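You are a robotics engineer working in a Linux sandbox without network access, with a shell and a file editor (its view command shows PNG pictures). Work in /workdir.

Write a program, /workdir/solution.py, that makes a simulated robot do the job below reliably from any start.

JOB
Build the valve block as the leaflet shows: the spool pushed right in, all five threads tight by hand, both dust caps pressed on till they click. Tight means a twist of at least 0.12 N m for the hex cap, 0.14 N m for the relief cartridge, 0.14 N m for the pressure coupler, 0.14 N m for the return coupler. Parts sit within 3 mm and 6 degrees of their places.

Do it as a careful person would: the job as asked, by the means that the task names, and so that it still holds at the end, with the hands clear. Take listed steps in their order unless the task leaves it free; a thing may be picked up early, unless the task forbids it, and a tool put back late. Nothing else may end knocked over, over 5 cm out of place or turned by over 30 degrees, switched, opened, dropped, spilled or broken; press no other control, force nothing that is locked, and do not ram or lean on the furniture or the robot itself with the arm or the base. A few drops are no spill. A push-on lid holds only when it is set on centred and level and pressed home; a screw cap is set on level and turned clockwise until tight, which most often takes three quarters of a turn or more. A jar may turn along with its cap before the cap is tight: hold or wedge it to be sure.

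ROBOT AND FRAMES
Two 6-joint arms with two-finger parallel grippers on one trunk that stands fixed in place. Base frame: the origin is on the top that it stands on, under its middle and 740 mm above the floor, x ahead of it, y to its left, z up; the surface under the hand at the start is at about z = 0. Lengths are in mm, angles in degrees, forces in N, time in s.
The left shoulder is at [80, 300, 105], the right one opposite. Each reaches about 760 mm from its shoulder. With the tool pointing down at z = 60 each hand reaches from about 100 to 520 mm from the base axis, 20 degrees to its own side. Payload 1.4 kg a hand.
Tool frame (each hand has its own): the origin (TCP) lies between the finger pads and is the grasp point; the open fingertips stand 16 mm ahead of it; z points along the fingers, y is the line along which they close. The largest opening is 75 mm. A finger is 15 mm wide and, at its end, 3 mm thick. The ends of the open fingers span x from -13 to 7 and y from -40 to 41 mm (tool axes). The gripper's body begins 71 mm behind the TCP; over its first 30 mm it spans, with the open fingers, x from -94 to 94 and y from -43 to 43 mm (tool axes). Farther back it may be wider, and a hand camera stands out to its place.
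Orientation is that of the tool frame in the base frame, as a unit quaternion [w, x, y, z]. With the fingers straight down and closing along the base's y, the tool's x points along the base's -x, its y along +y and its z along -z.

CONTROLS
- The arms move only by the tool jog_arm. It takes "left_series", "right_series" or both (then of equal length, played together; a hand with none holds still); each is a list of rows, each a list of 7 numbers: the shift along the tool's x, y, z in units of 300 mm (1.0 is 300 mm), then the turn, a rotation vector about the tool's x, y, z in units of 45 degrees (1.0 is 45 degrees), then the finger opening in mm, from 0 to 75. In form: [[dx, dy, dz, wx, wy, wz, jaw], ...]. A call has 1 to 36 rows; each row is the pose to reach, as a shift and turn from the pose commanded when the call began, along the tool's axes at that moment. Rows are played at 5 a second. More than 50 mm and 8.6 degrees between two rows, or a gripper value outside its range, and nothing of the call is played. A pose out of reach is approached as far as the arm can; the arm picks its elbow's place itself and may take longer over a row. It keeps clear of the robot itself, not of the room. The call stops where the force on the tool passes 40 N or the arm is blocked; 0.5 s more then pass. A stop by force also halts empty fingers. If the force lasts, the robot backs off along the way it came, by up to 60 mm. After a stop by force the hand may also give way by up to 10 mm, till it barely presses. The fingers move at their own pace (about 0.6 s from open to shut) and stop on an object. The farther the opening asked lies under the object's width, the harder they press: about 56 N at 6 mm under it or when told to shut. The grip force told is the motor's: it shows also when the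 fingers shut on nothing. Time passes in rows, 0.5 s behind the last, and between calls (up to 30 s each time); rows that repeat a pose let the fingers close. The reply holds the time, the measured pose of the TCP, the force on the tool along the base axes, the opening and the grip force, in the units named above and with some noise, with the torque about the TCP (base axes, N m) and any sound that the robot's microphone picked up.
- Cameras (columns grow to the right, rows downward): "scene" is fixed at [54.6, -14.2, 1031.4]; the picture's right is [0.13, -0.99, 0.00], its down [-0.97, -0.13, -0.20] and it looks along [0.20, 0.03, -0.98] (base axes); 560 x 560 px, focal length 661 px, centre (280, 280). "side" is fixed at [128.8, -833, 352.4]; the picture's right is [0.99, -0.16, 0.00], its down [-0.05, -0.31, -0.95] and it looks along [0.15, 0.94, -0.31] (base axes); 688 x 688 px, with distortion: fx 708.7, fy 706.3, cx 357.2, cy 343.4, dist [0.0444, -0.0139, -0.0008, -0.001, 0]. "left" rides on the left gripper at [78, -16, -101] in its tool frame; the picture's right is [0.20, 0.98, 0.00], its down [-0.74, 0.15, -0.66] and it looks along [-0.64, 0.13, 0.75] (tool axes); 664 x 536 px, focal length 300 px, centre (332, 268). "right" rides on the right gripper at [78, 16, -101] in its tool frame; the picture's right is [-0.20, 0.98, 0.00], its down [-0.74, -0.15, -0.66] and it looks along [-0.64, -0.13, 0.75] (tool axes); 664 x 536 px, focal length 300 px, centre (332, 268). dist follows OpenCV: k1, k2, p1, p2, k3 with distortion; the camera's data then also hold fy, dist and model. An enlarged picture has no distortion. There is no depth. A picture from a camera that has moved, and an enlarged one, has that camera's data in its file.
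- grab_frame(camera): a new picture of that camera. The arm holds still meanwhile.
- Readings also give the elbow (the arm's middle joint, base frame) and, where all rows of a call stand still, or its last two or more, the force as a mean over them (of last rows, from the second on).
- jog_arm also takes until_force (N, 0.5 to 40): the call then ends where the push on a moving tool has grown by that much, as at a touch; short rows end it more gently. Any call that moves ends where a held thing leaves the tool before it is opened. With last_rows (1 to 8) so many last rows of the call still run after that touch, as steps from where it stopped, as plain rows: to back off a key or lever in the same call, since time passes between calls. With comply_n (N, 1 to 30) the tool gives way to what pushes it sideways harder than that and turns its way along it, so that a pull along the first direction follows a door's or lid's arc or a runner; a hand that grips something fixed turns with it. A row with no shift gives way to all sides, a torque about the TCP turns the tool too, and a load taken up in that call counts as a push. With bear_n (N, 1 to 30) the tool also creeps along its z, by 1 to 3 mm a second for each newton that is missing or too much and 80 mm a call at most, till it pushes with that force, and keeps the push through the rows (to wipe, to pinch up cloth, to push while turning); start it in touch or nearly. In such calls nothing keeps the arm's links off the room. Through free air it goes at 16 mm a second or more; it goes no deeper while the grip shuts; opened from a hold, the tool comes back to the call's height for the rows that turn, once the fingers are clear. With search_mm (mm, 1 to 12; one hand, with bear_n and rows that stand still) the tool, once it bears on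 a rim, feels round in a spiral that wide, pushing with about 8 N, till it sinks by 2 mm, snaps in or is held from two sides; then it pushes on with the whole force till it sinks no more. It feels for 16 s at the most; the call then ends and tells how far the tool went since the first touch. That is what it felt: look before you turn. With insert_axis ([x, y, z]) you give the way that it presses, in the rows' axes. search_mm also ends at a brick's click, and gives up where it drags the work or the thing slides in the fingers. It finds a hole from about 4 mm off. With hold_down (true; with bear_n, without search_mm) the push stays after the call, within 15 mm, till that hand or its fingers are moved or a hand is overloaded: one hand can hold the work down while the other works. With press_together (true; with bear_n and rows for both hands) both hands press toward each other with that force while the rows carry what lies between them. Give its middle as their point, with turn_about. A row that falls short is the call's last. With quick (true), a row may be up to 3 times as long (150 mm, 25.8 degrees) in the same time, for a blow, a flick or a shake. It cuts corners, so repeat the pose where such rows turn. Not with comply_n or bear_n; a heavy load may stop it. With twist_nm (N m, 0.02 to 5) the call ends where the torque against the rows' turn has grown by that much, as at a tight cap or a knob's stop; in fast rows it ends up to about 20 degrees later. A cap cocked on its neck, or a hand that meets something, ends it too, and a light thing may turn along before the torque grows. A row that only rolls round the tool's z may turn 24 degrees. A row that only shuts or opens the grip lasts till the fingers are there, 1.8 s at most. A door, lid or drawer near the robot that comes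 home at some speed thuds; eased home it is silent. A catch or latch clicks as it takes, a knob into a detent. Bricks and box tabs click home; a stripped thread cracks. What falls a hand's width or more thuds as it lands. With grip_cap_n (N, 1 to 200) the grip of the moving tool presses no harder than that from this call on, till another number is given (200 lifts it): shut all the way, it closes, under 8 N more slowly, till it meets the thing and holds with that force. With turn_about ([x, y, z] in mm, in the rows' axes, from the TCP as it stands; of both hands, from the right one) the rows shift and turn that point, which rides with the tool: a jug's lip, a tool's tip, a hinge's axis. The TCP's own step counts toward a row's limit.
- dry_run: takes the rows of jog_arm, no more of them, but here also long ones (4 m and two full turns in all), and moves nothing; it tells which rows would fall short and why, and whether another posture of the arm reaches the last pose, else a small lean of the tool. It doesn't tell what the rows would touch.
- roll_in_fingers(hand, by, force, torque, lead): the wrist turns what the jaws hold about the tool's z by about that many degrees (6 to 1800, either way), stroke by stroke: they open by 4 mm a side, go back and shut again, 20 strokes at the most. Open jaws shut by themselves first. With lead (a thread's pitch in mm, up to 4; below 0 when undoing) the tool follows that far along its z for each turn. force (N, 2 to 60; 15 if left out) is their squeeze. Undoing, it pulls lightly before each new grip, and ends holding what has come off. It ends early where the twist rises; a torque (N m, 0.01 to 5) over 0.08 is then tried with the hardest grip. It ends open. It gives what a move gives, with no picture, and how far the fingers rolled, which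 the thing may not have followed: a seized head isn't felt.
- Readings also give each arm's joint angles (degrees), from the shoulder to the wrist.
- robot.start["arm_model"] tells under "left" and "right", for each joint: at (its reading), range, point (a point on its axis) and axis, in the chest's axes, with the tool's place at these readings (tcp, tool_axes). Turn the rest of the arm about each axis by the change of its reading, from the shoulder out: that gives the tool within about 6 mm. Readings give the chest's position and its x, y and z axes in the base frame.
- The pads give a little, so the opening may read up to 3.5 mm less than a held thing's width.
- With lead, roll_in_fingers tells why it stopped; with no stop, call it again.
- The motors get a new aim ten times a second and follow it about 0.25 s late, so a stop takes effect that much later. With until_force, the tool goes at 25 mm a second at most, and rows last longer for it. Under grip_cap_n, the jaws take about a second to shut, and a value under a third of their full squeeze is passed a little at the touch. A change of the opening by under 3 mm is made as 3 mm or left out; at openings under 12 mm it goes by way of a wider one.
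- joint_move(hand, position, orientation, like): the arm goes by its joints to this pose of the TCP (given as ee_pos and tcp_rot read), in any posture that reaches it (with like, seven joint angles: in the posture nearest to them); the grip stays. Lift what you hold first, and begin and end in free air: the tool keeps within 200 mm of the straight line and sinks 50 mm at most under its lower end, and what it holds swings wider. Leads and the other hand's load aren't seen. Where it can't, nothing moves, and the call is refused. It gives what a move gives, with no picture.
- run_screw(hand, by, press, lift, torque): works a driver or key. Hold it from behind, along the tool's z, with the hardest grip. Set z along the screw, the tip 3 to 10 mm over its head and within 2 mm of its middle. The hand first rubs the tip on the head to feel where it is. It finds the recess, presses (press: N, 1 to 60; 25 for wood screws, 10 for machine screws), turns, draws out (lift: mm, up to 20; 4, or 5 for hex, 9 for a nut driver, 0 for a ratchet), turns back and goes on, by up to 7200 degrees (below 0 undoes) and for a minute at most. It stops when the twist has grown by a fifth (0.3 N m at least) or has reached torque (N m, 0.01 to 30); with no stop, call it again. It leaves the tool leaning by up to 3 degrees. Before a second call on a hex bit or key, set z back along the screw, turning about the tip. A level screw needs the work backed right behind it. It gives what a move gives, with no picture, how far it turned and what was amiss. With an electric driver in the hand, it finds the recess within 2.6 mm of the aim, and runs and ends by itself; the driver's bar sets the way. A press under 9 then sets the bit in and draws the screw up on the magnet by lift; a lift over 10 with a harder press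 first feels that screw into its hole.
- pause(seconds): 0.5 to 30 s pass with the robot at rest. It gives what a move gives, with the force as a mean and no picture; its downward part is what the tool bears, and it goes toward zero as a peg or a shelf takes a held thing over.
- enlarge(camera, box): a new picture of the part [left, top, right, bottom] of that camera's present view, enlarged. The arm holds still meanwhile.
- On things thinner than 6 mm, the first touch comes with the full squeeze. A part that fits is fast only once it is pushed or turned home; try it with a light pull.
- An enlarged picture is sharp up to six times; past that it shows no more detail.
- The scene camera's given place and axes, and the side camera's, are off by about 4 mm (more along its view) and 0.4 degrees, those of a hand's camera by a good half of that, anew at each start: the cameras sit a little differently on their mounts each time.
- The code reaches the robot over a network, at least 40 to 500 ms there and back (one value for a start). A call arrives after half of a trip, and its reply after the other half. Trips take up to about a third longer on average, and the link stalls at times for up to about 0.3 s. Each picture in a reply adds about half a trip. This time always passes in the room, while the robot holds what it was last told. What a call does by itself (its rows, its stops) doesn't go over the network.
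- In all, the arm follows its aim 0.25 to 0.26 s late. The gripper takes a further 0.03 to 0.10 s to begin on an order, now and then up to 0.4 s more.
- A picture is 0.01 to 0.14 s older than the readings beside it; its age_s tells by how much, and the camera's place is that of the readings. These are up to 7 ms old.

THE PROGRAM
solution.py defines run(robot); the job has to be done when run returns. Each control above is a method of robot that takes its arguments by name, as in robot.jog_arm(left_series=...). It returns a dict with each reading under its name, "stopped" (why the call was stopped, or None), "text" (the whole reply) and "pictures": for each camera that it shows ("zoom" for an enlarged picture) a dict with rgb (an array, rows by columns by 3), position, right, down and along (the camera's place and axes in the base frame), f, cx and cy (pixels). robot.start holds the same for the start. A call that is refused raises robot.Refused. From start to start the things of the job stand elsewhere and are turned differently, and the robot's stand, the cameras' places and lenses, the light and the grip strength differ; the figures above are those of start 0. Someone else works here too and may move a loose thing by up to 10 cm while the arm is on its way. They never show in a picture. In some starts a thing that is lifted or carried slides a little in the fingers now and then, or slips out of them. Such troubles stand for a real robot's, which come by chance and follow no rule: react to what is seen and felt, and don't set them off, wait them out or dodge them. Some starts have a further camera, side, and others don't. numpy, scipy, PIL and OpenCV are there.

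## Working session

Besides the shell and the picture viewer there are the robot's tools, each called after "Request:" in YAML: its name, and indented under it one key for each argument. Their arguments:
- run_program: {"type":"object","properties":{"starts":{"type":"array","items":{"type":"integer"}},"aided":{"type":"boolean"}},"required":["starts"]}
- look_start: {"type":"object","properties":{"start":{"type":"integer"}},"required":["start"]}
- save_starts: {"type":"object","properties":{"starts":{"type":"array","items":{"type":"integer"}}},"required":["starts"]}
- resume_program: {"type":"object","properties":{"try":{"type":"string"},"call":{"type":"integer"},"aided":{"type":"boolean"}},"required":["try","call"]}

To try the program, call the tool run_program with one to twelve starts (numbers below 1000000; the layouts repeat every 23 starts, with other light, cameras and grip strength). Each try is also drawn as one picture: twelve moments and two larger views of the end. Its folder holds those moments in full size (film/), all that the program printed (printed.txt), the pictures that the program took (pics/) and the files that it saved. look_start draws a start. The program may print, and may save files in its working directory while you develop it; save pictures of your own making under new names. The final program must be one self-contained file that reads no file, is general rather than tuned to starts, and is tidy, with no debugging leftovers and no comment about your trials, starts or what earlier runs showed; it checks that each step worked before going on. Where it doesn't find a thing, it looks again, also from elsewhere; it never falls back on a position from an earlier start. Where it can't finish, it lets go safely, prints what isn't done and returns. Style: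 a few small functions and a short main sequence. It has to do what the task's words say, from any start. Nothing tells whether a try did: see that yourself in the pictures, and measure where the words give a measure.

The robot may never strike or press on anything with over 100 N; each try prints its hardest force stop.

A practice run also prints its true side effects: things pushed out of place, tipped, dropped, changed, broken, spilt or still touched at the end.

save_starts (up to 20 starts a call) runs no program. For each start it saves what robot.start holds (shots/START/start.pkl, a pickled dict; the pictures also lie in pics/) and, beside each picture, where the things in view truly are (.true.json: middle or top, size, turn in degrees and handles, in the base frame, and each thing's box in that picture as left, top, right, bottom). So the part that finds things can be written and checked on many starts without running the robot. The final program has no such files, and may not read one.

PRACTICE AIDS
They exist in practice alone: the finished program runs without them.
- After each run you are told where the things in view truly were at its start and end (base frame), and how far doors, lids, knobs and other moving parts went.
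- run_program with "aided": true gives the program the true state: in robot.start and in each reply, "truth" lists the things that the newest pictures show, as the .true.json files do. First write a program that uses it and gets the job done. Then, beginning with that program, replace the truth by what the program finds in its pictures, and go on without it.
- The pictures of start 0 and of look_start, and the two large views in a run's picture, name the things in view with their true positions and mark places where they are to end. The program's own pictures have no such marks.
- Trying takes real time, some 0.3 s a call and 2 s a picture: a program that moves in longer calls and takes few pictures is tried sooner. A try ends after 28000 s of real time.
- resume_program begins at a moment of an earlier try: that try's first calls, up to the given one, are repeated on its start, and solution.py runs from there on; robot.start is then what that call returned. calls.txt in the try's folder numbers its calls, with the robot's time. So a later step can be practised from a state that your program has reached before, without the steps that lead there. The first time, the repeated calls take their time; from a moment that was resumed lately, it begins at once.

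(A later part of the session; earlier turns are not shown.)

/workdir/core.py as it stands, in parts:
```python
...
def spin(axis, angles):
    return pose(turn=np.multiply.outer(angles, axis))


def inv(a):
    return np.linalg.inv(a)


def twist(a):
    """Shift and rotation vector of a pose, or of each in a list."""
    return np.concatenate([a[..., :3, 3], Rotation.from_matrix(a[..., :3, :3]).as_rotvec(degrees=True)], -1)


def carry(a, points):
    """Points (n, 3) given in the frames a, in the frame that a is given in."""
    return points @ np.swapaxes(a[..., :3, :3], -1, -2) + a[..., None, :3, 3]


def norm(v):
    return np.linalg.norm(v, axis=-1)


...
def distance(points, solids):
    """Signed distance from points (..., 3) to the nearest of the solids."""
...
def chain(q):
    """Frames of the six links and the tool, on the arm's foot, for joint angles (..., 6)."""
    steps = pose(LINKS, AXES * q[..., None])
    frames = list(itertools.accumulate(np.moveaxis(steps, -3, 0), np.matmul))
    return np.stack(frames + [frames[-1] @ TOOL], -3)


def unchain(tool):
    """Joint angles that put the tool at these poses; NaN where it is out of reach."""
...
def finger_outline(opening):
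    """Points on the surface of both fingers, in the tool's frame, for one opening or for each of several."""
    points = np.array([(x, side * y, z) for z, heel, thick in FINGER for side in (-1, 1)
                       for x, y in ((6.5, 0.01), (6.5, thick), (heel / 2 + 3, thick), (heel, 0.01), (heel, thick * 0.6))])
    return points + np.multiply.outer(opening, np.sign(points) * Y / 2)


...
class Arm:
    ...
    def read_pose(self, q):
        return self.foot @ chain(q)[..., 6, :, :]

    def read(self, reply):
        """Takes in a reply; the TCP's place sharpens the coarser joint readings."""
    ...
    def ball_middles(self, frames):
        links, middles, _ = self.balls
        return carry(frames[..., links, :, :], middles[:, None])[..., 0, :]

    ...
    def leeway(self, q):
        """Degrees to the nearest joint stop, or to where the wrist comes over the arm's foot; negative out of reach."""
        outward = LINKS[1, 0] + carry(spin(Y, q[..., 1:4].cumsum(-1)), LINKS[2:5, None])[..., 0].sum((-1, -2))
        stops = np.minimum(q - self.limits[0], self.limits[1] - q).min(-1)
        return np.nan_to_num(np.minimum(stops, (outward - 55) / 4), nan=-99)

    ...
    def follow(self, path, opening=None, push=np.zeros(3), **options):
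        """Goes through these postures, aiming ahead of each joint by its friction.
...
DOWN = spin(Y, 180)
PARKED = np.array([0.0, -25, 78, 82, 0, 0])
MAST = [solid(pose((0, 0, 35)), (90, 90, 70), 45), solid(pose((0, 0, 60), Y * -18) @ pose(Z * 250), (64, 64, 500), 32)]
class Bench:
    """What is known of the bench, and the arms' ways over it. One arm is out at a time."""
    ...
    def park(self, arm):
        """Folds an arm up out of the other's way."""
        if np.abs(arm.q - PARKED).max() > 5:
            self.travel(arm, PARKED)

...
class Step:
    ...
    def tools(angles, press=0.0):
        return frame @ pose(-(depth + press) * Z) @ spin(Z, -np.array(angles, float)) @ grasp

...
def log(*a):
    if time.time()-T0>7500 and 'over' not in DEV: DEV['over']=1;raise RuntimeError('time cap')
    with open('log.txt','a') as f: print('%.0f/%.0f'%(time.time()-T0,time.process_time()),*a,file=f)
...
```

```bash
cd /workdir && for s in 132 136; do echo == $s; tmp/L 019_start$s 150 | grep -v 'guess\|rivals\|tile\|survey\|#\|feed\|lower\|stroke\|tighten\|settle\|register\|calibrate\|part ' | awk '/== pressure/{p=1} p' | grep -v '!! lag' | cut -c1-140 | head -70; done
```

```text
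== 132
2386/157 == pressure coupler at P
2395/159 direct left 25.20732502445074
2395/159 move left 25 True pitch 50.0
2395/159 play 15.999483165292382 16.0 [4.8 4.8 4.8 4.8]
2401/160 pre 0.7 [0.7 0. 0.6]
2412/160 grip 0.0 15.999483165292382
2412/160 !! setback the fingers missed the pressure coupler
2422/162 direct left 88.56548432188059
2425/165 move left 61 False pitch 80.0
2425/165 play 21.25583368348703 16.0 [4.4 4.4 4.4 4.4]
2433/166 pre 0.51 [0.6 -2.2 0.9]
2441/166 grip 15.2 21.25583368348703
2441/166 !! setback the fingers missed the pressure coupler
2455/167 direct left 131.63622065409817
2462/174 any grasp left 72.17750800400668 46.10479116048585 9.201769281687419
2465/176 any grasp right 50.70567580132956 46.10479116048585 16.498106883545592
2465/176 move left 51 False pitch 77.0
2465/176 play 27.712068985728834 16.0 [5.3 5.3 5.4 5.4]
2481/177 pre 0.55 [0.3 -0.7 0.]
2489/177 grip 26.7 27.712068985728834
2494/178 in hand 0.63 [-0.3 0. 1.6] 0.2 26.7
2511/179 in hand 0.63 [0. 0. -0.] 0.1 26.7
2526/181 direct left 35.968671694803795
2526/181 move left 36 True pitch 55.0
2526/181 play 15.999994838011144 16.0 [3.4 3.4 3.4 3.4]
2531/181 pre 0.67 [-1.5 1. 0.2]
2537/181 grip 15.0 15.999994838011144
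2541/182 in hand 0.75 [0.1 -0.6 -0.1] 0.6 15.0
2552/182 in hand 0.66 [0.2 -0.3 -0.4] 0.3 15.0
2552/182 set_in -6.1 11.6
2607/183 in hand 0.71 [0.4 -0.2 -0.5] 0.3 15.0
2607/183 set_in -1.7 13.5
2638/183 gauge -1.7090961188369036 [0.2 -0.2 -1.]
2699/184 in hand 0.66 [0.1 0. -0.] 0.0 15.0
2699/184 set_in -0.9 13.7
2760/184 in hand 0.72 [-0.2 -0. 0.] 0.3 15.0
2760/184 set_in -0.1 13.1
2783/184 gauge -2.563347020281661 [0.3 -0.1 -1.]
2841/185 in hand 0.67 [-0. 0. 0.1] 0.1 15.0
2841/185 set_in 0.4 14.3
2900/186 in hand 0.66 [-0.1 0. -0.1] 0.5 15.0
2900/186 set_in 0.3 14.1
2934/186 gauge -2.160992538724564 [0.3 -0.1 -1.]
2987/187 in hand 0.66 [-0.4 0. 0.1] 0.9 15.0
2987/187 set_in 0.8 13.8
3019/187 !! setback the left arm can't go that way
3037/188 in hand 0.68 [-0.3 0.2 0.3] 0.4 15.0
3056/190 direct left 42.38117088464272
3056/190 move left 42 True pitch 60.0
3056/190 play 15.998726523569355 16.0 [3.9 3.9 3.9 3.9]
3061/190 pre 0.63 [0.4 -1.4 1.1]
3071/190 grip 15.0 15.998726523569355
3077/191 slid? 0.34 0.46
3077/191 in hand 0.46 [1.3 1.6 -5.] 9.6 15.0
3093/192 in hand 0.58 [-0.8 0.4 0.2] 1.3 15.0
3093/192 set_in -5.0 20.7
3149/193 in hand 0.58 [-0.6 0.3 1.3] 0.6 15.0
3149/193 set_in 1.3 2.8
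3174/193 gauge -3.0024954051779815 [0.4 -0.3 -0.9]
3237/194 in hand 0.56 [-0.2 0. 1.1] 1.5 15.0
3237/194 set_in -1.4 16.3
3308/194 in hand 0.56 [-0.1 0.2 -0.1] 0.7 15.0
3308/194 set_in 0.8 13.4
3348/195 gauge -3.82497678045803 [0.4 -0.2 -0.9]
3419/195 in hand 0.58 [-0.1 0.2 -0.] 0.6 14.8
3419/195 set_in 0.5 12.7
3484/196 in hand 0.57 [0.1 0.1 -0.1] 0.5 14.8
3484/196 set_in 1.5 12.7
3512/196 gauge -2.5207602176345603 [0.4 -0.2 -0.9]
3584/197 in hand 0.58 [-0.2 0.1 -0.] 0.5 14.8
== 136
2474/174 == pressure coupler at P
2479/175 direct left 3207.9253853937544
2498/188 any grasp left 1561.3169165770769 96.01550898191613 6.600514830632233
2501/191 any grasp right 99.31576639723224 96.01550898191613 6.377212194097987
2501/191 move right 99 False pitch 91.0
2501/191 play 27.712767892560684 16.0 [5.1 5.1 5.1 5.1]
2516/191 pre 0.65 [-1.1 -0.5 0.3]
2520/191 grip 27.0 27.712767892560684
2524/192 in hand 0.69 [-2.1 0.3 -4.2] 0.8 27.0
2535/193 in hand 0.7 [-0.1 0. 0.] 0.5 27.0
2550/194 direct right 3149.2759388363247
2552/197 move right 47 False pitch 120.0
2552/197 play 21.999999772104587 16.0 [3.5 3.5 3.5 3.5]
2559/198 pre 0.76 [-0.6 -0. -0.3]
2566/198 grip 20.9 21.999999772104587
2571/198 in hand 0.8 [-0.6 0.4 0.3] 0.3 20.9
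2582/199 in hand 0.81 [-0. 0. 0.1] 0.2 20.9
2598/202 direct left 30.897900439002747
2598/202 move left 31 True pitch 45.0
2598/202 play 15.999998116907253 16.0 [3.8 3.8 3.8 3.8]
2608/202 pre 0.74 [0.8 1.1 1.]
2617/202 grip 14.9 15.999998116907253
2622/203 in hand 0.79 [-0. 0.1 -0.7] 0.1 14.9
2638/203 in hand 0.79 [0.4 -0.1 -0.5] 0.4 14.9
2638/203 set_in -6.9 2.0
2666/204 in hand 0.79 [0.1 0.1 -0.1] 0.4 14.9
2666/204 set_in 2.1 0.1
2681/205 look_in [0.7, 0.71] [2.7 0.5 0.6] [([-30, 29, 78], 0)]
2906/206 stop: stopped in row 26 (right hand): the torque grew by the amount asked; the commanded pose is now the measured one
2968/206 stop: stopped in row 3 (right hand): the torque grew by the amount asked; the commanded pose is now the measured one
2975/206 stop: stopped in row 4 (right hand): the torque grew by the amount asked; the commanded pose is now the measured one
2982/206 stop: stopped in row 8 (right hand): the torque grew by the amount asked; the commanded pose is now the measured one
2986/206 stop: stopped in row 4 (right hand): the torque grew by the amount asked; the commanded pose is now the measured one
2992/206 stop: stopped in row 4 (right hand): the torque grew by the amount asked; the commanded pose is now the measured one
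3009/208 look_in [0.7, 0.68] [9. 0.3 0.6] [([-30, 29, 72], 0)]
3009/208 == return coupler at T
3012/212 !! view failed right [125.5 2.1 121.8 73. 8.9 -50.5]
3014/213 !! view failed right [130.6 -9.1 128.8 71.4 10. -61.]
3023/215 direct right 39.08302918816068
3023/215 move right 39 True pitch 70.0
3023/215 play 28.799855766831303 28.8 [7.6 7.6 7.6 7.6]
3029/215 pre 0.71 [-0.5 -0.5 -0.2]
3039/215 grip 28.1 28.799855766831303
3041/215 stop: stopped in row 4 (right hand): the held thing left the tool; the commanded pose is now the measured one
3042/215 !! setback the right arm was stopped: stopped in row 4 (right hand): the held thing left the tool; the commanded pose is now the me
3054/217 direct right 45.45199558584511
3054/217 move right 45 True pitch 70.0
3054/217 play 28.79997640235391 28.8 [6.8 6.8 6.8 6.8]
3060/218 pre 0.71 [-1. 0.3 0.4]
3062/218 !! short [80.9 -31.9 149.5 52.1 -17.5 -55.5] [79. -33.9 146.1 56.8 -19.1 -57.1] [0. 0. 0. 0. 0. 0.] time: 1905.4|left_ee_pos: [265.
3064/218 !! short [81.2 -31.9 150.3 51.8 -17.2 -55.2] [79.1 -33.9 146.1 56.8 -19. -57.] [0. 0. 0. 0. 0. 0.] time: 1907.8|left_ee_pos: [265.5
3067/218 !! short [81.2 -31.9 150.3 51.8 -17.2 -55.2] [79.2 -33.9 146.1 56.8 -19. -57.] [0. 0. 0. 0. 0. 0.] time: 1910.2|left_ee_pos: [265.5
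3069/218 !! short [81.2 -31.9 150.3 51.8 -17.2 -55.2] [79.2 -33.9 146.1 56.8 -19. -57.] [0. 0. 0. 0. 0. 0.] time: 1912.6|left_ee_pos: [265.5
3073/218 !! short [81.2 -31.9 150.3 51.8 -17.2 -55.2] [78.9 -34.3 145.1 57.5 -18.6 -56.8] [0. 0. 0. 0. 0. 0.] time: 1916.4|left_ee_pos: [265
3073/218 grip 0.7 28.79997640235391
3073/218 !! setback the fingers missed the return coupler
3076/218 !! short [79.4 -33.9 145.3 56.9 -18.4 -56.5] [77.2 -34.9 141.7 61.4 -19.8 -58.3] [-0. -0.1 -0.3 -0.2 -0.1 -0.] time: 1918.8|left_ee
3078/218 !! short [79.4 -33.9 145.3 56.9 -18.4 -56.5] [77.2 -34.9 141.6 61.5 -20. -58.3] [-0. -0.1 -0.3 -0.2 -0.1 -0.] time: 1921.4|left_ee_
3086/219 !! short [132.9 -9.4 121.1 79. 13. -48.9] [132.2 -12.1 117.6 83.3 12.8 -49.8] [0. 0. 0. 0. 0. 0.] time: 1930.0|left_ee_pos: [265.5,
3088/220 direct right 49.66980091713684
3088/220 move right 50 True pitch 60.0
3088/220 play 28.79997236865316 28.8 [9.1 9.1 9.1 9.1]
3094/220 !! short [69.2 -40.7 145.5 60.1 -27.5 -59.3] [66.7 -40.8 140.8 65. -29.3 -61.5] [0. 0. 0. 0. 0. 0.] time: 1937.0|left_ee_pos: [265.
3095/221 pre 0.73 [-0.1 0. -0.7]
3099/221 !! short [70.2 -38.8 153.7 50.8 -26.7 -58.3] [67.8 -40.2 149.5 55.9 -29.1 -59.9] [0. 0. 0. 0. 0. 0.] time: 1941.5|left_ee_pos: [265
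3101/221 !! short [70.5 -40.8 154.6 50.5 -26.3 -57.9] [68.3 -41.4 150.1 55.4 -28.4 -59.5] [0. 0. 0. 0. 0. 0.] time: 1943.9|left_ee_pos: [265
3103/221 !! short [70.5 -39.9 154.7 50.5 -26.3 -57.9] [68.3 -41.4 150.1 55.4 -28.4 -59.5] [0. 0. 0. 0. 0. 0.] time: 1946.3|left_ee_pos: [265
3105/221 !! short [70.5 -39.4 154.7 50.5 -26.3 -57.9] [68.1 -41.5 150.3 55.4 -28.4 -59.6] [0. 0. 0. 0. 0. 0.] time: 1948.7|left_ee_pos: [265
3107/221 !! short [70.5 -39.3 154.7 50.5 -26.3 -57.9] [68.1 -41.5 150.3 55.4 -28.4 -59.6] [0. 0. 0. 0. 0. 0.] time: 1951.1|left_ee_pos: [265
3109/221 !! short [70.5 -39.3 154.7 50.5 -26.3 -57.9] [68.1 -41.5 150.3 55.4 -28.4 -59.6] [0. 0. 0. 0. 0. 0.] time: 1953.5|left_ee_pos: [265
```

```bash
cd /workdir && python3 - <<'EOF'
import re,glob
for f in sorted(glob.glob('runs/019_*/log.txt')):
    last=-99;L=open(f).read().splitlines();out=[]
    for i,l in enumerate(L):
        if '!! short' in l:
            t=int(l.split('/')[0]);m=re.findall(r'\[([^\]]*)\]',l)
            if t-last>60: out.append((t,[float(x) for x in m[0].split()],[float(x) for x in m[1].split()],re.sub(' +',' ',L[i-2])[:50]))
            last=t
    for o in out: print(f[5:17],*o)
EOF
```

```text
019_start123 1297 [49.6, 21.7, 88.8, 71.0, 1.0, 51.9] [50.3, 22.2, 88.2, 70.8, 1.1, 46.7] 1287/131 tighten 99.5 112.6 False 20.9 [0.21, 0.01
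019_start123 1674 [42.0, 10.6, 103.4, 67.7, 1.5, 69.2] [42.8, 11.2, 102.7, 67.4, 1.3, 63.7] 1665/137 tighten 114.6 128.1 False 20.9 [-0.27, -0
019_start125 662 [110.5, 12.2, 124.8, 81.3, 3.6, 35.2] [101.8, 10.9, 122.0, 81.7, 1.4, 39.0] 657/84 survey [190. 518.9 -0. ] 1 2 11
019_start125 1398 [-51.4, 13.1, 99.4, 66.7, 1.5, 13.3] [-50.2, 13.8, 99.0, 66.8, 1.0, 7.0] 1388/114 tighten 102.5 116.1 False 20.8 [-0.29, 0.
019_start125 1747 [-59.5, 20.1, 89.9, 68.9, 1.0, 34.5] [-58.4, 20.4, 89.6, 68.4, 1.2, 28.0] 1737/120 tighten 102.0 115.5 False 20.8 [0.16, -0.
019_start127 1601 [-60.1, 3.2, 110.2, 62.4, 1.5, 72.8] [-59.5, 3.7, 109.7, 62.0, 1.8, 68.0] 1588/132 tighten 112.9 126.5 False 20.8 [-0.11, 0.
019_start127 2007 [-58.8, 18.9, 90.8, 66.0, 1.6, 13.0] [-57.6, 19.8, 90.5, 66.1, 1.7, 6.1] 1995/138 tighten 102.7 116.1 False 20.9 [-0.1, -0.
019_start127 2825 [90.5, -28.7, 155.1, 11.2, 4.2, 4.1] [90.1, -32.1, 151.7, 17.0, 4.2, 3.4] 2821/192 pre 0.66 [1.1 0.4 0.7]
019_start127 3140 [0.4, -24.4, 77.5, 81.7, -0.4, 0.4] [-5.9, -22.9, 75.8, 82.0, -5.9, -2.1] 3135/254 survey [34.3 37.1 -0. ] 7 36 3
019_start127 3379 [0.4, -25.6, 77.5, 82.3, -0.4, 0.4] [-6.5, -24.2, 76.8, 82.3, -6.4, -3.1] 3373/284 survey [253.6 87.8 8. ] 17 181 3
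019_start127 3599 [-0.4, -25.6, 77.5, 82.3, 0.4, -0.4] [-7.2, -23.8, 76.6, 81.8, -5.3, -3.1] 3594/318 survey [118.6 312.8 -0. ] 2 18 3
019_start127 3918 [0.4, -25.6, 77.5, 82.3, -0.4, 0.4] [-7.3, -23.8, 75.9, 82.8, -6.8, -3.4] 3913/380 survey [206.9 89.5 -0. ] 9 142 3
019_start127 4388 [0.4, -25.6, 77.5, 82.3, -0.4, 0.4] [-6.2, -25.3, 79.1, 81.2, -5.9, -2.6] 4382/461 survey [341.6 89.8 -0. ] 5 142 3
019_start127 4653 [-50.9, 11.9, 130.4, 79.8, 19.4, 44.5] [-45.8, 7.9, 125.7, 80.3, 17.5, 40.4] 4645/493 survey [ 71.6 359.8 -0. ] 1 2 3
019_start127 5139 [0.4, -25.6, 77.5, 82.3, 0.4, -0.4] [5.5, -24.3, 74.0, 84.8, 3.6, 1.7] 5133/599 play 15.999514971935293 16.0 [3.1 3.1 3.1
019_start127 5390 [0.4, -25.6, 77.5, 82.3, 0.4, 0.4] [5.0, -23.9, 73.6, 84.8, 3.3, 1.9] 5387/610 !! giving up the pressure coupler at P co
019_start128 3823 [118.1, 8.8, 127.2, 75.3, -3.7, 34.5] [117.8, 6.7, 123.0, 75.9, 1.1, 32.9] 3814/424 survey [ 93.7 -361.3 -0. ] 1 5 1
019_start128 4230 [-91.3, 6.3, 130.3, 80.1, -1.1, 17.4] [-80.8, 2.9, 124.4, 80.4, -2.2, 15.9] 4221/519 survey [532. 234.9 0. ] 1 5 1
019_start128 4616 [69.5, 11.3, 131.3, 82.2, 2.1, 45.2] [68.6, 4.2, 126.1, 81.7, -5.6, 46.8] 4611/608 survey [-20.4 -68.5 -0. ] 1 7 1
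019_start128 4999 [-14.0, 17.1, 124.7, 83.3, -0.3, -36.4] [-14.8, 18.0, 124.1, 82.0, -4.5, -38.1] 4993/711 survey [ 67.6 -245.6 -0. ] 2 15 1
019_start128 5311 [-69.8, 60.1, 27.7, 72.4, 34.4, -79.2] [-68.8, 62.2, 21.0, 76.1, 34.4, -78.7] 5300/799 survey [107.6 342.6 -0. ] 1 24 1
019_start128 5676 [0.4, -25.6, 77.5, 81.7, 0.2, 0.4] [5.9, -25.1, 76.9, 82.3, 4.6, 2.3] 5672/894 survey [ 70.4 245. -0. ] 1 27 1
019_start128 5944 [-0.4, -25.6, 77.5, 81.7, -0.4, 0.4] [5.1, -25.5, 77.6, 81.7, 4.1, 1.9] 5938/958 survey [342.8 198.7 9. ] 19 135 1
019_start129 1470 [-55.5, -3.4, 116.9, 60.5, -1.2, 56.7] [-54.6, -3.0, 116.3, 59.3, -0.6, 51.5] 1460/137 tighten 100.2 114.0 False 20.9 [-0.05, 0.
019_start129 1896 [-61.9, 4.1, 109.1, 60.0, -0.4, 61.9] [-60.9, 4.6, 108.4, 59.5, -0.3, 55.5] 1887/144 tighten 103.5 116.9 False 20.9 [0.05, 0.2
019_start129 2009 [-70.5, 63.7, 23.0, 54.0, 12.0, 27.5] [-65.7, 57.0, 27.5, 55.7, 11.1, 25.3] 1986/166 play 17.740178253815547 18.0 [4.7 4.9 5.1
019_start131 125 [55.7, 53.3, 25.0, 83.5, -40.6, -25.3] [55.9, 53.2, 23.6, 75.4, -40.1, -25.8] 118/9 calibrate right 0.71 [ 0.3 -1. -0.5 0.1 0. 0
019_start131 1372 [-46.2, -7.6, 125.5, 74.1, -8.0, 33.0] [-44.8, -7.0, 124.9, 73.8, -8.2, 27.3] 1364/129 tighten 101.9 115.4 False 20.8 [0.03, 0.1
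019_start131 1619 [92.5, 9.1, 128.2, 80.9, -5.4, -26.7] [87.4, 7.0, 122.4, 77.7, -3.1, -27.8] 1613/180 survey [218.2 457.6 -0. ] 20 51 5
019_start131 1793 [0.4, -25.6, 77.5, 81.7, 0.4, -0.4] [-5.7, -25.5, 78.1, 80.9, -4.9, -2.5] 1787/221 survey [277.9 261.8 0. ] 7 153 5
019_start131 2099 [-0.4, -25.6, 77.5, 81.7, 0.4, 0.4] [-5.9, -25.5, 78.1, 81.0, -4.3, -2.3] 2094/279 survey [163. 242.1 8. ] 6 363 5
019_start131 2415 [-0.4, -25.6, 78.5, 81.7, 0.4, -0.4] [-5.4, -25.6, 78.7, 81.0, -4.1, -1.9] 2410/339 survey [434.4 555.9 0. ] 2 120 5
019_start132 1412 [-50.0, 14.9, 97.6, 70.0, -0.7, 12.5] [-48.9, 15.6, 97.2, 70.2, -0.8, 6.5] 1403/132 tighten 103.4 116.8 False 21.1 [-0.04, -0
019_start132 1793 [55.3, 29.2, 77.0, 72.1, 0.6, 55.1] [56.1, 29.5, 76.7, 71.3, 0.8, 49.0] 1783/138 tighten 101.5 115.1 False 20.9 [0.07, -0.
019_start133 1756 [30.5, 1.8, 113.2, 66.7, -2.0, 12.4] [31.7, 2.4, 112.7, 67.2, -2.6, 6.8] 1747/140 tighten 101.0 114.6 False 20.9 [-0.1, -0.
019_start133 2853 [-50.0, 66.6, 22.4, 58.5, 34.3, 47.0] [-49.3, 69.2, 15.5, 62.2, 33.7, 47.1] 2832/219 play 53.410000000000124 28.8 [6.4 6.4 6.4
019_start134 1702 [67.5, 39.6, 59.8, 78.9, -1.9, 20.7] [68.5, 40.3, 59.0, 79.3, -1.7, 14.5] 1694/131 tighten 103.6 117.0 False 21.0 [-0.08, -0
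019_start136 642 [0.4, -25.6, 78.5, 82.3, -0.4, 0.4] [6.0, -25.7, 78.7, 80.3, 3.8, 3.0] 636/92 survey [ 104.3 -349.7 0. ] 1 36 11
019_start136 1424 [-68.2, 14.8, 97.1, 68.4, -0.3, 49.3] [-67.1, 15.2, 96.6, 68.3, -0.4, 43.0] 1416/125 tighten 102.5 115.9 False 20.9 [0.07, 0.1
019_start136 1837 [60.3, 17.6, 93.7, 67.7, -1.8, 22.3] [61.4, 18.0, 93.3, 67.5, -2.1, 15.7] 1828/140 tighten 102.3 115.8 False 20.9 [-0.15, -0
019_start136 1932 [-85.5, 8.9, 129.9, 49.2, -30.6, 52.7] [-86.2, 5.5, 127.2, 54.6, -35.4, 51.9] 1927/148 pre 0.59 [-0.5 0.1 0.6]
019_start136 3062 [80.9, -31.9, 149.5, 52.1, -17.5, -55.5] [79.0, -33.9, 146.1, 56.8, -19.1, -57.1] 3060/218 pre 0.71 [-1. 0.3 0.4]
019_start136 3498 [8.2, -24.1, 76.1, 75.0, -2.0, -0.2] [115.2, -5.5, 45.5, -16.1, -32.2, -7.0] 3480/290 survey [ -1.5 -290.4 0. ] 1 20 2
019_start136 4217 [-78.9, -7.7, 131.8, 71.4, 5.7, -15.9] [-69.2, -8.7, 128.9, 75.6, 7.3, -18.8] 4213/326 play 23.601741731797233 23.8 [7.5 7.5 7.5
019_start136 4319 [-44.7, -0.7, 96.6, 71.7, 7.6, -48.9] [-43.2, -0.6, 97.4, 70.6, 12.2, -47.3] 4295/336 !! setback the red dust cap isn't in the 
019_start136 4461 [50.6, -11.7, 143.5, 65.4, 3.8, -13.5] [50.2, -15.3, 137.8, 74.4, 3.3, -14.2] 4458/345 pre 0.41 [-0.3 0.2 0.2]
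019_start136 4903 [-0.4, -25.6, 77.5, 82.3, 0.4, -0.4] [-6.2, -24.8, 78.3, 81.8, -3.0, -1.6] 4898/432 survey [189.5 458.5 -0. ] 2 3 0
019_start136 5249 [0.4, -25.6, 77.5, 82.3, 0.4, -0.4] [-7.1, -24.3, 76.3, 83.1, -3.8, -1.7] 5245/439 !! lag [-13.3 2.4 106.8 56.9 -2.7 8.7] [-
019_start136 5574 [-123.1, -3.2, 131.9, 76.5, -5.3, -39.2] [-117.3, -4.7, 128.7, 73.7, -6.0, -30.4] 5570/508 survey [ 232.7 -475.7 0. ] 2 9 0
019_start136 5874 [-135.7, -7.8, 134.5, 75.8, -4.4, -15.8] [-133.2, -13.0, 133.1, 76.0, -3.9, -21.0] 5863/564 survey [124.3 344.1 -0. ] 1 24 0
019_start136 6221 [0.4, -25.6, 77.5, 81.7, -0.4, -0.4] [3.8, -24.5, 78.2, 80.0, 4.6, 1.0] 6214/634 survey [ 76.9 -367.3 0. ] 3 26 0
019_start136 6417 [-0.4, -25.6, 77.5, 82.3, 0.4, -0.4] [3.6, -24.3, 78.1, 80.3, 5.5, 1.2] 6410/666 survey [292.3 -43.7 -0. ] 5 162 0
019_start136 6509 [0.4, -25.6, 77.5, 82.2, -0.4, -0.4] [3.9, -24.2, 78.0, 80.7, 4.6, 0.9] 6504/688 survey [ 114.4 -270.4 0. ] 6 86 0
019_start136 6958 [-58.4, 1.8, 130.9, 78.5, 0.1, -34.3] [-54.4, 2.3, 128.5, 77.0, -1.2, -30.8] 6951/767 survey [ 56.8 232. 0. ] 2 31 0
019_start136 7389 [115.6, 15.7, 128.2, 83.7, 0.6, 56.4] [103.9, 11.2, 122.9, 83.4, 1.0, 50.4] 7379/837 survey [ 3.4 -339.8 0. ] 1 6 0
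019_start137 1580 [-49.8, 0.4, 114.6, 65.2, 1.6, 58.3] [-48.8, 0.7, 113.9, 65.0, 1.9, 52.4] 1569/158 tighten 101.7 115.1 False 20.9 [-0.09, -0
019_start137 1978 [-56.4, 7.5, 106.7, 65.8, 1.3, 60.7] [-55.7, 8.1, 106.1, 65.5, 1.9, 54.8] 1968/165 tighten 100.9 114.1 False 20.9 [-0.07, -0
019_start137 2783 [56.6, -8.8, 134.1, 76.9, -20.9, 14.9] [47.4, -5.2, 130.7, 75.6, -18.9, 9.8] 2777/233 survey [ 107.4 -326.5 0. ] 3 36 4
019_start137 2859 [70.0, 57.3, 25.1, 78.4, -34.9, 73.3] [69.9, 53.3, 31.4, 75.4, -34.7, 72.8] 2847/237 survey [466.8 303.9 -0. ] 1 4 4
```

```bash
cd /workdir && python3 - <<'EOF'
core=open('core.py').read()
open('solution.py','w').write(core+'''
def run(robot):
    b=Bench(robot);DEV['b']=b
    for a in b.arms: b.park(a)
    arm=b.arms[1]
    def dry(q,n=1):
        path=np.linspace(arm.aim,q,n+1)[1:]
        steps=inv(arm.read_pose(arm.aim))@arm.read_pose(path)
        rows=[[*row,75.] for row in (twist(steps)/([300]*3+[45]*3)).tolist()]
        t=time.time();r=robot.dry_run(right_series=rows);log('DRY',q,n,round(time.time()-t,2),{k:v for k,v in r.items() if k!='text'},r['text'])
    for q in ([90.5,-28.7,155.1,11.2,4.2,4.1],[110.5,12.2,124.8,81.3,3.6,35.2],[-70.5,63.7,23.0,54.0,12.0,27.5],[80.9,-31.9,149.5,52.1,-17.5,-55.5],[50.6,-11.7,143.5,65.4,3.8,-13.5],[30,10,90,70,0,0]):
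        dry(np.array(q));dry(np.array(q),12)
    for q in ([90.5,-28.7,150.1,11.2,4.2,4.1],[90.5,-28.7,155.1,11.2,4.2,4.1],PARKED,[20,5,110,70,3,20],[20,12.2,124.8,81.3,3.6,35.2]):
        try: arm.follow(list(np.linspace(arm.joints,q,25)[1:]))
        except Setback as e: log('setback',e)
        log('MOVE',q,arm.q,{k:v for k,v in arm.reply.items() if k not in('text','pictures','truth')},arm.reply['text'])
''')
EOF
```

```text
(no output)
```

Request:
run_program:
  starts: [127]
  aided: true

```text
start 127: the program ran to its end; ended at 45 s after 25 calls; force stops 0; side effects: none; picture: runs/020_start127/film.png
truly, at the start (base frame, mm): poppet middle [335.0, 387.0, 9.0], turned 172.0 degrees; poppet spring middle [314.0, 430.0, 8.0], turned -158.0 degrees; poppet middle [172.0, 253.0, 9.0], turned -41.0 degrees; poppet spring middle [337.0, 308.0, 8.0], turned 114.0 degrees; control spool middle [225.0, -218.0, 23.0], turned 180.0 degrees; hex cap middle [411.0, 166.0, 10.0], turned 103.0 degrees; hex cap middle [428.0, 112.0, 10.0], turned -52.0 degrees; relief cartridge middle [80.0, -122.0, 13.0], turned 22.0 degrees; pressure coupler middle [79.0, -37.0, 12.0], turned -7.0 degrees; return coupler middle [136.0, -4.0, 14.0], turned 171.0 degrees; dust cap middle [147.0, 420.0, 9.0], turned 98.0 degrees; dust cap middle [385.0, 320.0, 11.0], turned -125.0 degrees; valve block middle [275.0, 30.0, 34.0], turned -90.0 degrees; leaflet middle [573.0, 19.0, 133.0], turned -89.0 degrees; seal box middle [703.0, 445.0, 30.0], turned -100.0 degrees; carton middle [695.0, -480.0, 55.0], turned -89.0 degrees
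truly, at the end (base frame, mm): poppet middle [335.0, 387.0, 9.0], turned 172.0 degrees; poppet spring middle [314.0, 430.0, 8.0], turned -158.0 degrees; poppet middle [172.0, 253.0, 9.0], turned -41.0 degrees; poppet spring middle [337.0, 308.0, 8.0], turned 114.0 degrees; control spool middle [225.0, -218.0, 23.0], turned 180.0 degrees; hex cap middle [411.0, 166.0, 10.0], turned 103.0 degrees; hex cap middle [428.0, 112.0, 10.0], turned -52.0 degrees; relief cartridge middle [80.0, -122.0, 13.0], turned 22.0 degrees; pressure coupler middle [79.0, -37.0, 12.0], turned -7.0 degrees; return coupler middle [136.0, -4.0, 14.0], turned 171.0 degrees; dust cap middle [147.0, 420.0, 9.0], turned 98.0 degrees; dust cap middle [385.0, 320.0, 11.0], turned -125.0 degrees; valve block middle [275.0, 30.0, 34.0], turned -90.0 degrees
```

```bash
cd /workdir && tmp/L 020_start127 420 | grep -v '^left_\|^right_\|^chest\|^time' | head -90
```

```text
6/1 DRY [90.5 -28.7 155.1 11.2 4.2 4.1] 1 1.08 {'stopped': None, 'right hand would fall short': "row 1 (row 1: the arm would meet the robot's body; short by 27.0 mm and 5.0 degrees; no clear posture reaches the last pose from here)", 'truth': [{'name': 'poppet', 'centre': [335.0, 387.0, 9.0], 'size': [15.0, 15.0, 18.0], 'yaw': 172.0, 'tilt': 0, 'foot_top_z': [0.0, 18.0]}, {'name': 'poppet spring', 'centre': [314.0, 4
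6/1 DRY [90.5 -28.7 155.1 11.2 4.2 4.1] 12 0.38 {'stopped': None, 'right hand would fall short': "row 12 (row 12: the arm would meet the robot's body; short by 29.0 mm and 5.0 degrees; no clear posture reaches the last pose from here)", 'truth': [{'name': 'poppet', 'centre': [335.0, 387.0, 9.0], 'size': [15.0, 15.0, 18.0], 'yaw': 172.0, 'tilt': 0, 'foot_top_z': [0.0, 18.0]}, {'name': 'poppet spring', 'centre': [314.0
7/1 DRY [110.5 12.2 124.8 81.3 3.6 35.2] 1 0.42 {'stopped': None, 'right hand would fall short': 'row 1 (row 1: joint 4 at its end (1 is at the shoulder); short by 311.0 mm and 77.0 degrees; no clear posture reaches the last pose from here; it does with the tool turned by [6.0, -10.0, 9.0] degrees about the base axes)', 'truth': [{'name': 'poppet', 'centre': [335.0, 387.0, 9.0], 'size': [15.0, 15.0, 18.0], 'yaw': 172
7/1 DRY [110.5 12.2 124.8 81.3 3.6 35.2] 12 0.39 {'stopped': None, 'right hand would fall short': "row 11, 12 (row 11: the arm would meet the robot's body; short by 32.0 mm and 9.0 degrees; no clear posture reaches the last pose from here; it does with the tool turned by [6.0, -10.0, 9.0] degrees about the base axes)", 'truth': [{'name': 'poppet', 'centre': [335.0, 387.0, 9.0], 'size': [15.0, 15.0, 18.0], 'yaw': 172.
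8/1 DRY [-70.5 63.7 23. 54. 12. 27.5] 1 0.33 {'stopped': None, 'every row is in reach': '', 'truth': [{'name': 'poppet', 'centre': [335.0, 387.0, 9.0], 'size': [15.0, 15.0, 18.0], 'yaw': 172.0, 'tilt': 0, 'foot_top_z': [0.0, 18.0]}, {'name': 'poppet spring', 'centre': [314.0, 430.0, 8.0], 'size': [14.0, 14.0, 15.0], 'yaw': -158.0, 'tilt': 0, 'foot_top_z': [0.0, 15.0]}, {'name': 'poppet', 'centre': [172.0, 253.0, 9.0]
8/1 DRY [-70.5 63.7 23. 54. 12. 27.5] 12 0.31 {'stopped': None, 'every row is in reach': '', 'truth': [{'name': 'poppet', 'centre': [335.0, 387.0, 9.0], 'size': [15.0, 15.0, 18.0], 'yaw': 172.0, 'tilt': 0, 'foot_top_z': [0.0, 18.0]}, {'name': 'poppet spring', 'centre': [314.0, 430.0, 8.0], 'size': [14.0, 14.0, 15.0], 'yaw': -158.0, 'tilt': 0, 'foot_top_z': [0.0, 15.0]}, {'name': 'poppet', 'centre': [172.0, 253.0, 9.0
8/1 DRY [80.9 -31.9 149.5 52.1 -17.5 -55.5] 1 0.41 {'stopped': None, 'right hand would fall short': "row 1 (row 1: the arm would meet the robot's body; short by 67.0 mm and 23.0 degrees; no clear posture reaches the last pose from here)", 'truth': [{'name': 'poppet', 'centre': [335.0, 387.0, 9.0], 'size': [15.0, 15.0, 18.0], 'yaw': 172.0, 'tilt': 0, 'foot_top_z': [0.0, 18.0]}, {'name': 'poppet spring', 'centre': [314
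9/1 DRY [80.9 -31.9 149.5 52.1 -17.5 -55.5] 12 0.4 {'stopped': None, 'right hand would fall short': "row 12 (row 12: the arm would meet the robot's body; short by 27.0 mm and 9.0 degrees; no clear posture reaches the last pose from here)", 'truth': [{'name': 'poppet', 'centre': [335.0, 387.0, 9.0], 'size': [15.0, 15.0, 18.0], 'yaw': 172.0, 'tilt': 0, 'foot_top_z': [0.0, 18.0]}, {'name': 'poppet spring', 'centre': [31
9/1 DRY [50.6 -11.7 143.5 65.4 3.8 -13.5] 1 0.39 {'stopped': None, 'right hand would fall short': "row 1 (row 1: the arm would meet the robot's body; short by 80.0 mm and 21.0 degrees; no clear posture reaches the last pose from here)", 'truth': [{'name': 'poppet', 'centre': [335.0, 387.0, 9.0], 'size': [15.0, 15.0, 18.0], 'yaw': 172.0, 'tilt': 0, 'foot_top_z': [0.0, 18.0]}, {'name': 'poppet spring', 'centre': [314.0
10/1 DRY [50.6 -11.7 143.5 65.4 3.8 -13.5] 12 0.35 {'stopped': None, 'right hand would fall short': "row 11, 12 (row 11: the arm would meet the robot's body; short by 29.0 mm and 7.0 degrees; no clear posture reaches the last pose from here)", 'truth': [{'name': 'poppet', 'centre': [335.0, 387.0, 9.0], 'size': [15.0, 15.0, 18.0], 'yaw': 172.0, 'tilt': 0, 'foot_top_z': [0.0, 18.0]}, {'name': 'poppet spring', 'centre':
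10/1 DRY [30 10 90 70 0 0] 1 0.29 {'stopped': None, 'every row is in reach': '', 'truth': [{'name': 'poppet', 'centre': [335.0, 387.0, 9.0], 'size': [15.0, 15.0, 18.0], 'yaw': 172.0, 'tilt': 0, 'foot_top_z': [0.0, 18.0]}, {'name': 'poppet spring', 'centre': [314.0, 430.0, 8.0], 'size': [14.0, 14.0, 15.0], 'yaw': -158.0, 'tilt': 0, 'foot_top_z': [0.0, 15.0]}, {'name': 'poppet', 'centre': [172.0, 253.0, 9.0], 'size': [
10/1 DRY [30 10 90 70 0 0] 12 0.3 {'stopped': None, 'every row is in reach': '', 'truth': [{'name': 'poppet', 'centre': [335.0, 387.0, 9.0], 'size': [15.0, 15.0, 18.0], 'yaw': 172.0, 'tilt': 0, 'foot_top_z': [0.0, 18.0]}, {'name': 'poppet spring', 'centre': [314.0, 430.0, 8.0], 'size': [14.0, 14.0, 15.0], 'yaw': -158.0, 'tilt': 0, 'foot_top_z': [0.0, 15.0]}, {'name': 'poppet', 'centre': [172.0, 253.0, 9.0], 'size': [
14/1 !! lag [90.9 -29.2 150.6 10.9 4.6 4.5] [88.1 -29.2 148.5 13. 4.6 4.1] [0. 0. 0. 0. 0. 0.]
15/1 MOVE [90.5, -28.7, 150.1, 11.2, 4.2, 4.1] [88.2 -29.1 148.5 13. 4.6 4.1] {'stopped': None, 'time': 19.5, 'left_ee_pos': [263.0, 303.4, 337.7], 'left_tcp_rot': [0.381, 0.0, 0.925, 0.002], 'left_force': [1.4, 1.0, 0.1], 'left_mean force': [-0.04, -0.38, 1.35], 'left_ft_torque': [-0.03, 0.03, -0.04], 'left_opening': 75.0, 'left_finger_force': 0.0, 'left_joint angles': [-1.2, -25.6, 0.0, 78.3, 82.5, 89.4, -0.9], 'le
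17/1 !! lag [90.9 -28.1 155.6 10.9 3.8 4.5] [86.8 -29.1 148.7 14.2 4.2 4.2] [0. 0. 0. 0. 0. 0.]
18/1 !! short [90.9 -28.1 155.6 10.9 3.8 4.5] [86.8 -29.1 148.7 14.2 4.2 4.2] [0. 0. 0. 0. 0. 0.] time: 23.9|left_ee_pos: [262.9, 303.3, 337.5]|left_tcp_rot: [0.381, 0.0, 0.925, 0.002]|left_force: [0.4, -0.8, 0.4]|left_mean force: [0.22, -0.31, 1.26]|left_ft_torque: [-0.04, 0.0, 0.01]|left_opening: 75.0|left_finger_force: 0.0|left_joint angles: [-1.2, -25.6, 0.0, 78.3, 82.5, 89.4, -0.9]|left_elb
18/1 MOVE [90.5, -28.7, 155.1, 11.2, 4.2, 4.1] [86.8 -29.1 148.7 14.2 4.2 4.2] {'stopped': None, 'time': 23.9, 'left_ee_pos': [262.9, 303.3, 337.5], 'left_tcp_rot': [0.381, 0.0, 0.925, 0.002], 'left_force': [0.4, -0.8, 0.4], 'left_mean force': [0.22, -0.31, 1.26], 'left_ft_torque': [-0.04, 0.0, 0.01], 'left_opening': 75.0, 'left_finger_force': 0.0, 'left_joint angles': [-1.2, -25.6, 0.0, 78.3, 82.5, 89.4, -0.9], 'lef
24/1 !! lag [-0.4 -24.4 77.5 82.3 -0.4 -0.4] [-8.6 -20.8 69.8 86.2 -6. -0.3] [0. 0. 0. 0. 0. 0.]
26/1 !! short [-0.4 -24.4 77.5 82.3 -0.4 -0.4] [-8.6 -20.8 69.8 86.2 -6. -0.3] [0. 0. 0. 0. 0. 0.] time: 31.8|left_ee_pos: [262.9, 303.4, 337.3]|left_tcp_rot: [0.38, -0.001, 0.925, 0.003]|left_force: [-0.2, -0.6, 1.0]|left_mean force: [0.08, -0.3, 0.9]|left_ft_torque: [-0.04, 0.01, -0.03]|left_opening: 75.0|left_finger_force: 0.1|left_joint angles: [-1.2, -25.6, 0.0, 78.4, 82.4, 89.4, -0.9]|left_
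27/1 setback the right arm was stopped: it fell short
27/1 MOVE [0. -25. 78. 82. 0. 0.] [-8.5 -20.8 69.9 86.1 -6. -0.3] {'stopped': None, 'time': 32.9, 'left_ee_pos': [262.9, 303.4, 337.3], 'left_tcp_rot': [0.38, -0.001, 0.925, 0.003], 'left_force': [-0.6, -0.2, 1.1], 'left_ft_torque': [0.0, -0.01, 0.02], 'left_opening': 75.0, 'left_finger_force': 0.1, 'left_joint angles': [-1.2, -25.6, 0.0, 78.4, 82.4, 89.4, -0.9], 'left_elbow': [-34.0, 298.1, 343.0], 'right_ee_pos': [
32/1 MOVE [20, 5, 110, 70, 3, 20] [20.2 5.3 109.7 70.2 3.1 19.8] {'stopped': None, 'time': 38.6, 'left_ee_pos': [262.9, 303.4, 337.2], 'left_tcp_rot': [0.38, -0.001, 0.925, 0.003], 'left_force': [0.3, -1.7, 0.3], 'left_ft_torque': [0.0, -0.02, 0.02], 'left_opening': 75.0, 'left_finger_force': 0.1, 'left_joint angles': [-1.2, -25.5, 0.0, 78.4, 82.4, 89.4, -0.9], 'left_elbow': [-34.0, 298.1, 343.0], 'right_ee_pos': [27
right joints allow a turn about the tool's z of: [100.0, -150.0]
38/1 MOVE [20, 12.2, 124.8, 81.3, 3.6, 35.2] [20.5 12.4 124.9 81.2 3.8 35.4] {'stopped': None, 'time': 44.4, 'left_ee_pos': [262.9, 303.4, 337.1], 'left_tcp_rot': [0.38, -0.001, 0.925, 0.003], 'left_force': [0.7, 0.0, 0.6], 'left_ft_torque': [-0.06, 0.03, 0.02], 'left_opening': 75.0, 'left_finger_force': 0.2, 'left_joint angles': [-1.3, -25.5, 0.0, 78.4, 82.4, 89.4, -0.9], 'left_elbow': [-34.0, 298.1, 343.0], 'right_
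right joints allow a turn about the tool's z of: [70.0, -150.0]
```

```bash
cd /workdir && grep -A24 'MOVE \[90.5, -28.7, 155' runs/020_start127/log.txt | cut -c1-200 | tail -23; grep 'MOVE \[90.5, -28.7, 155' runs/020_start127/log.txt | cut -c400-1500
```

```text
left_tcp_rot: [0.381, 0.0, 0.925, 0.002]
left_force: [0.4, -0.8, 0.4]
left_mean force: [0.22, -0.31, 1.26]
left_ft_torque: [-0.04, 0.0, 0.01]
left_opening: 75.0
left_finger_force: 0.0
left_joint angles: [-1.2, -25.6, 0.0, 78.3, 82.5, 89.4, -0.9]
left_elbow: [-34.0, 298.1, 343.0]
right_ee_pos: [84.7, -23.9, 68.8]
right_tcp_rot: [0.299, -0.596, 0.7, 0.256]
right_force: [0.4, -0.1, 1.1]
right_mean force: [-0.01, 0.11, 1.21]
right_ft_torque: [-0.05, 0.0, -0.02]
right_opening: 75.0
right_finger_force: 0.0
right_joint angles: [86.8, -29.1, 0.0, 148.7, 14.2, 94.2, 4.2]
right_elbow: [54.1, -408.1, 335.9]
chest position: [0.1, -0.1, 105.0]
chest axes: [[1.0, 0.0, 0.0], [0.0, 1.0, 0.0], [0.0, 0.0, 1.0]]
24/1 !! lag [ -0.4 -24.4  77.5  82.3  -0.4  -0.4] [ -8.6 -20.8  69.8  86.2  -6.   -0.3] [0. 0. 0. 0. 0. 0.]
26/1 !! short [ -0.4 -24.4  77.5  82.3  -0.4  -0.4] [ -8.6 -20.8  69.8  86.2  -6.   -0.3] [0. 0. 0. 0. 0. 0.] time: 31.8|left_ee_pos: [262.9, 303.4, 337.3]|left_tcp_rot: [0.38, -0.001, 0.925, 0.003]|l
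27/1 setback the right arm was stopped: it fell short
27/1 MOVE [  0. -25.  78.  82.   0.   0.] [ -8.5 -20.8  69.9  86.1  -6.   -0.3] {'stopped': None, 'time': 32.9, 'left_ee_pos': [262.9, 303.4, 337.3], 'left_tcp_rot': [0.38, -0.001, 0.925, 0.003], 'lef
.3, 82.5, 89.4, -0.9], 'left_elbow': [-34.0, 298.1, 343.0], 'right_ee_pos': [84.7, -23.9, 68.8], 'right_tcp_rot': [0.299, -0.596, 0.7, 0.256], 'right_force': [0.4, -0.1, 1.1], 'right_mean force': [-0.01, 0.11, 1.21], 'right_ft_torque': [-0.05, 0.0, -0.02], 'right_opening': 75.0, 'right_finger_force': 0.0, 'right_joint angles': [86.8, -29.1, 0.0, 148.7, 14.2, 94.2, 4.2], 'right_elbow': [54.1, -408.1, 335.9], 'chest position': [0.1, -0.1, 105.0], 'chest axes': [[1.0, 0.0, 0.0], [0.0, 1.0, 0.0], [0.0, 0.0, 1.0]]} time: 23.9
```

View /workdir/start0/pics/000_side.png

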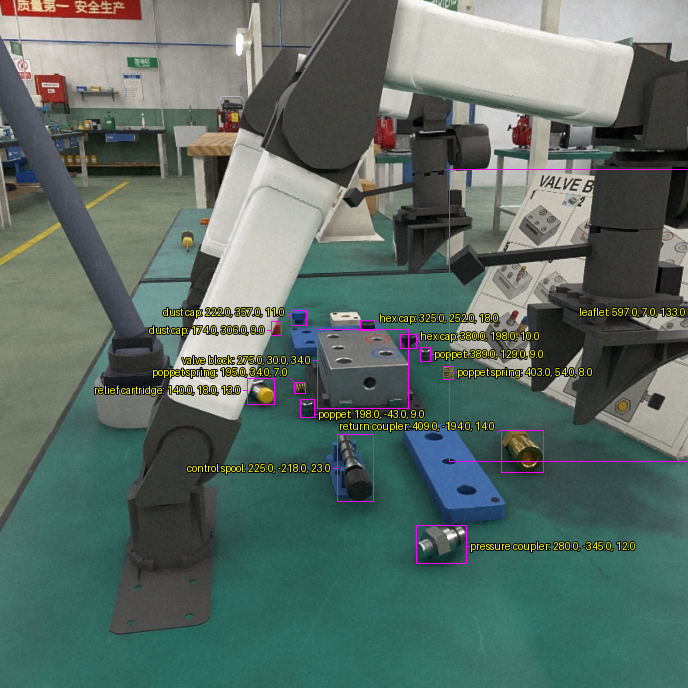

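```bash
cd /workdir && python3 - <<'EOF'
core=open('core.py').read()
open('solution.py','w').write(core+'''
def run(robot):
    b=Bench(robot);DEV['b']=b
    for a in b.arms: b.park(a)
    seed=int(abs(robot.start['right_joint angles'][1]*1000+robot.start['left_ee_pos'][2]*10+time.time()*1000))%100000;R=np.random.default_rng(seed)
    def selfgap(arm,q,opening):
        frames=arm.foot@chain(q);fingers=carry(frames[:,6],finger_outline(opening));links,_,radii=arm.balls
        balls=arm.ball_middles(frames);hand,trunk=links>=3,links<=1
        floor=np.minimum((balls[:,~trunk,2]-radii[~trunk]).min(1),fingers[...,2].min(1))
        return np.min([(distance(balls[:,~trunk],MAST)-radii[~trunk]).min(1),distance(fingers,MAST).min(1),
            (norm(balls[:,hand,None]-balls[:,None,trunk])-radii[hand,None]-radii[trunk]).min((1,2)),
            (norm(fingers[:,::3,None]-balls[:,None,trunk])-radii[trunk]).min((1,2))],0),floor
    out=[];t0=time.time()
    for it in range(500):
        arm=b.arms[it%2];opening=[25.,75.][it//2%2]
        for _ in range(50):
            n=300;az,tilt,roll=R.uniform(0,(360,65,360),(n,3)).T;tools=spin(Z,az)@spin(Y,tilt)@spin(Z,roll)@DOWN
            c=arm.foot[:3,3] if it%5<3 else 0*X
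            tools[:,:3,3]=c+np.c_[R.uniform(-100,220,n),R.uniform(-220,220,n),R.uniform(0,1,n)**3*200]
            q=unchain(inv(arm.foot)@tools);q=q[arm.leeway(q)>2]
            if not len(q): continue
            g,f=selfgap(arm,q,opening);q=q[(g>-8)&(g<(12 if it%3 else 50))&(f>-8)]
            if not len(q): continue
            qb=q[0];qa=qb+R.normal(0,9,(100,6));qa=qa[arm.leeway(qa)>2]
            if not len(qa): continue
            g,f=selfgap(arm,qa,opening);qa=qa[(g>45)&(f>10)]
            if len(qa): break
        else: continue
        qa=qa[norm(qa-qb).argmin()]
        path=np.vstack([np.linspace(arm.aim,qa,9)[1:],np.linspace(qa,qb,29)[1:]])
        steps=inv(arm.read_pose(arm.aim))@arm.read_pose(path)
        rows=[[*row,opening] for row in (twist(steps)/([300]*3+[45]*3)).tolist()]
        try: r=robot.dry_run(**{arm.name+'_series':rows})
        except robot.Refused as e: log(e);continue
        out.append((arm.name,opening,path,r.get(arm.name+' hand would fall short')))
        if time.time()-t0>420: break
    pickle.dump(out,open('dry.pkl','wb'));log(len(out),robot.pause(seconds=.5)['time'])
    arm=b.arms[1];real=robot.jog_arm
    def spy(**k):
        r=real(**k);log({k:v for k,v in r.items() if k not in('text','pictures','truth') and not k.startswith('left')});return r
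    robot.jog_arm=spy
    for q in ([90.5,-28.7,140.1,11.2,4.2,4.1],[90.5,-28.7,155.1,11.2,4.2,4.1]):
        try: arm.follow(list(np.linspace(arm.joints,q,25)[1:]))
        except Setback as e: log('setback',e)
''')
EOF
```

```text
(no output)
```

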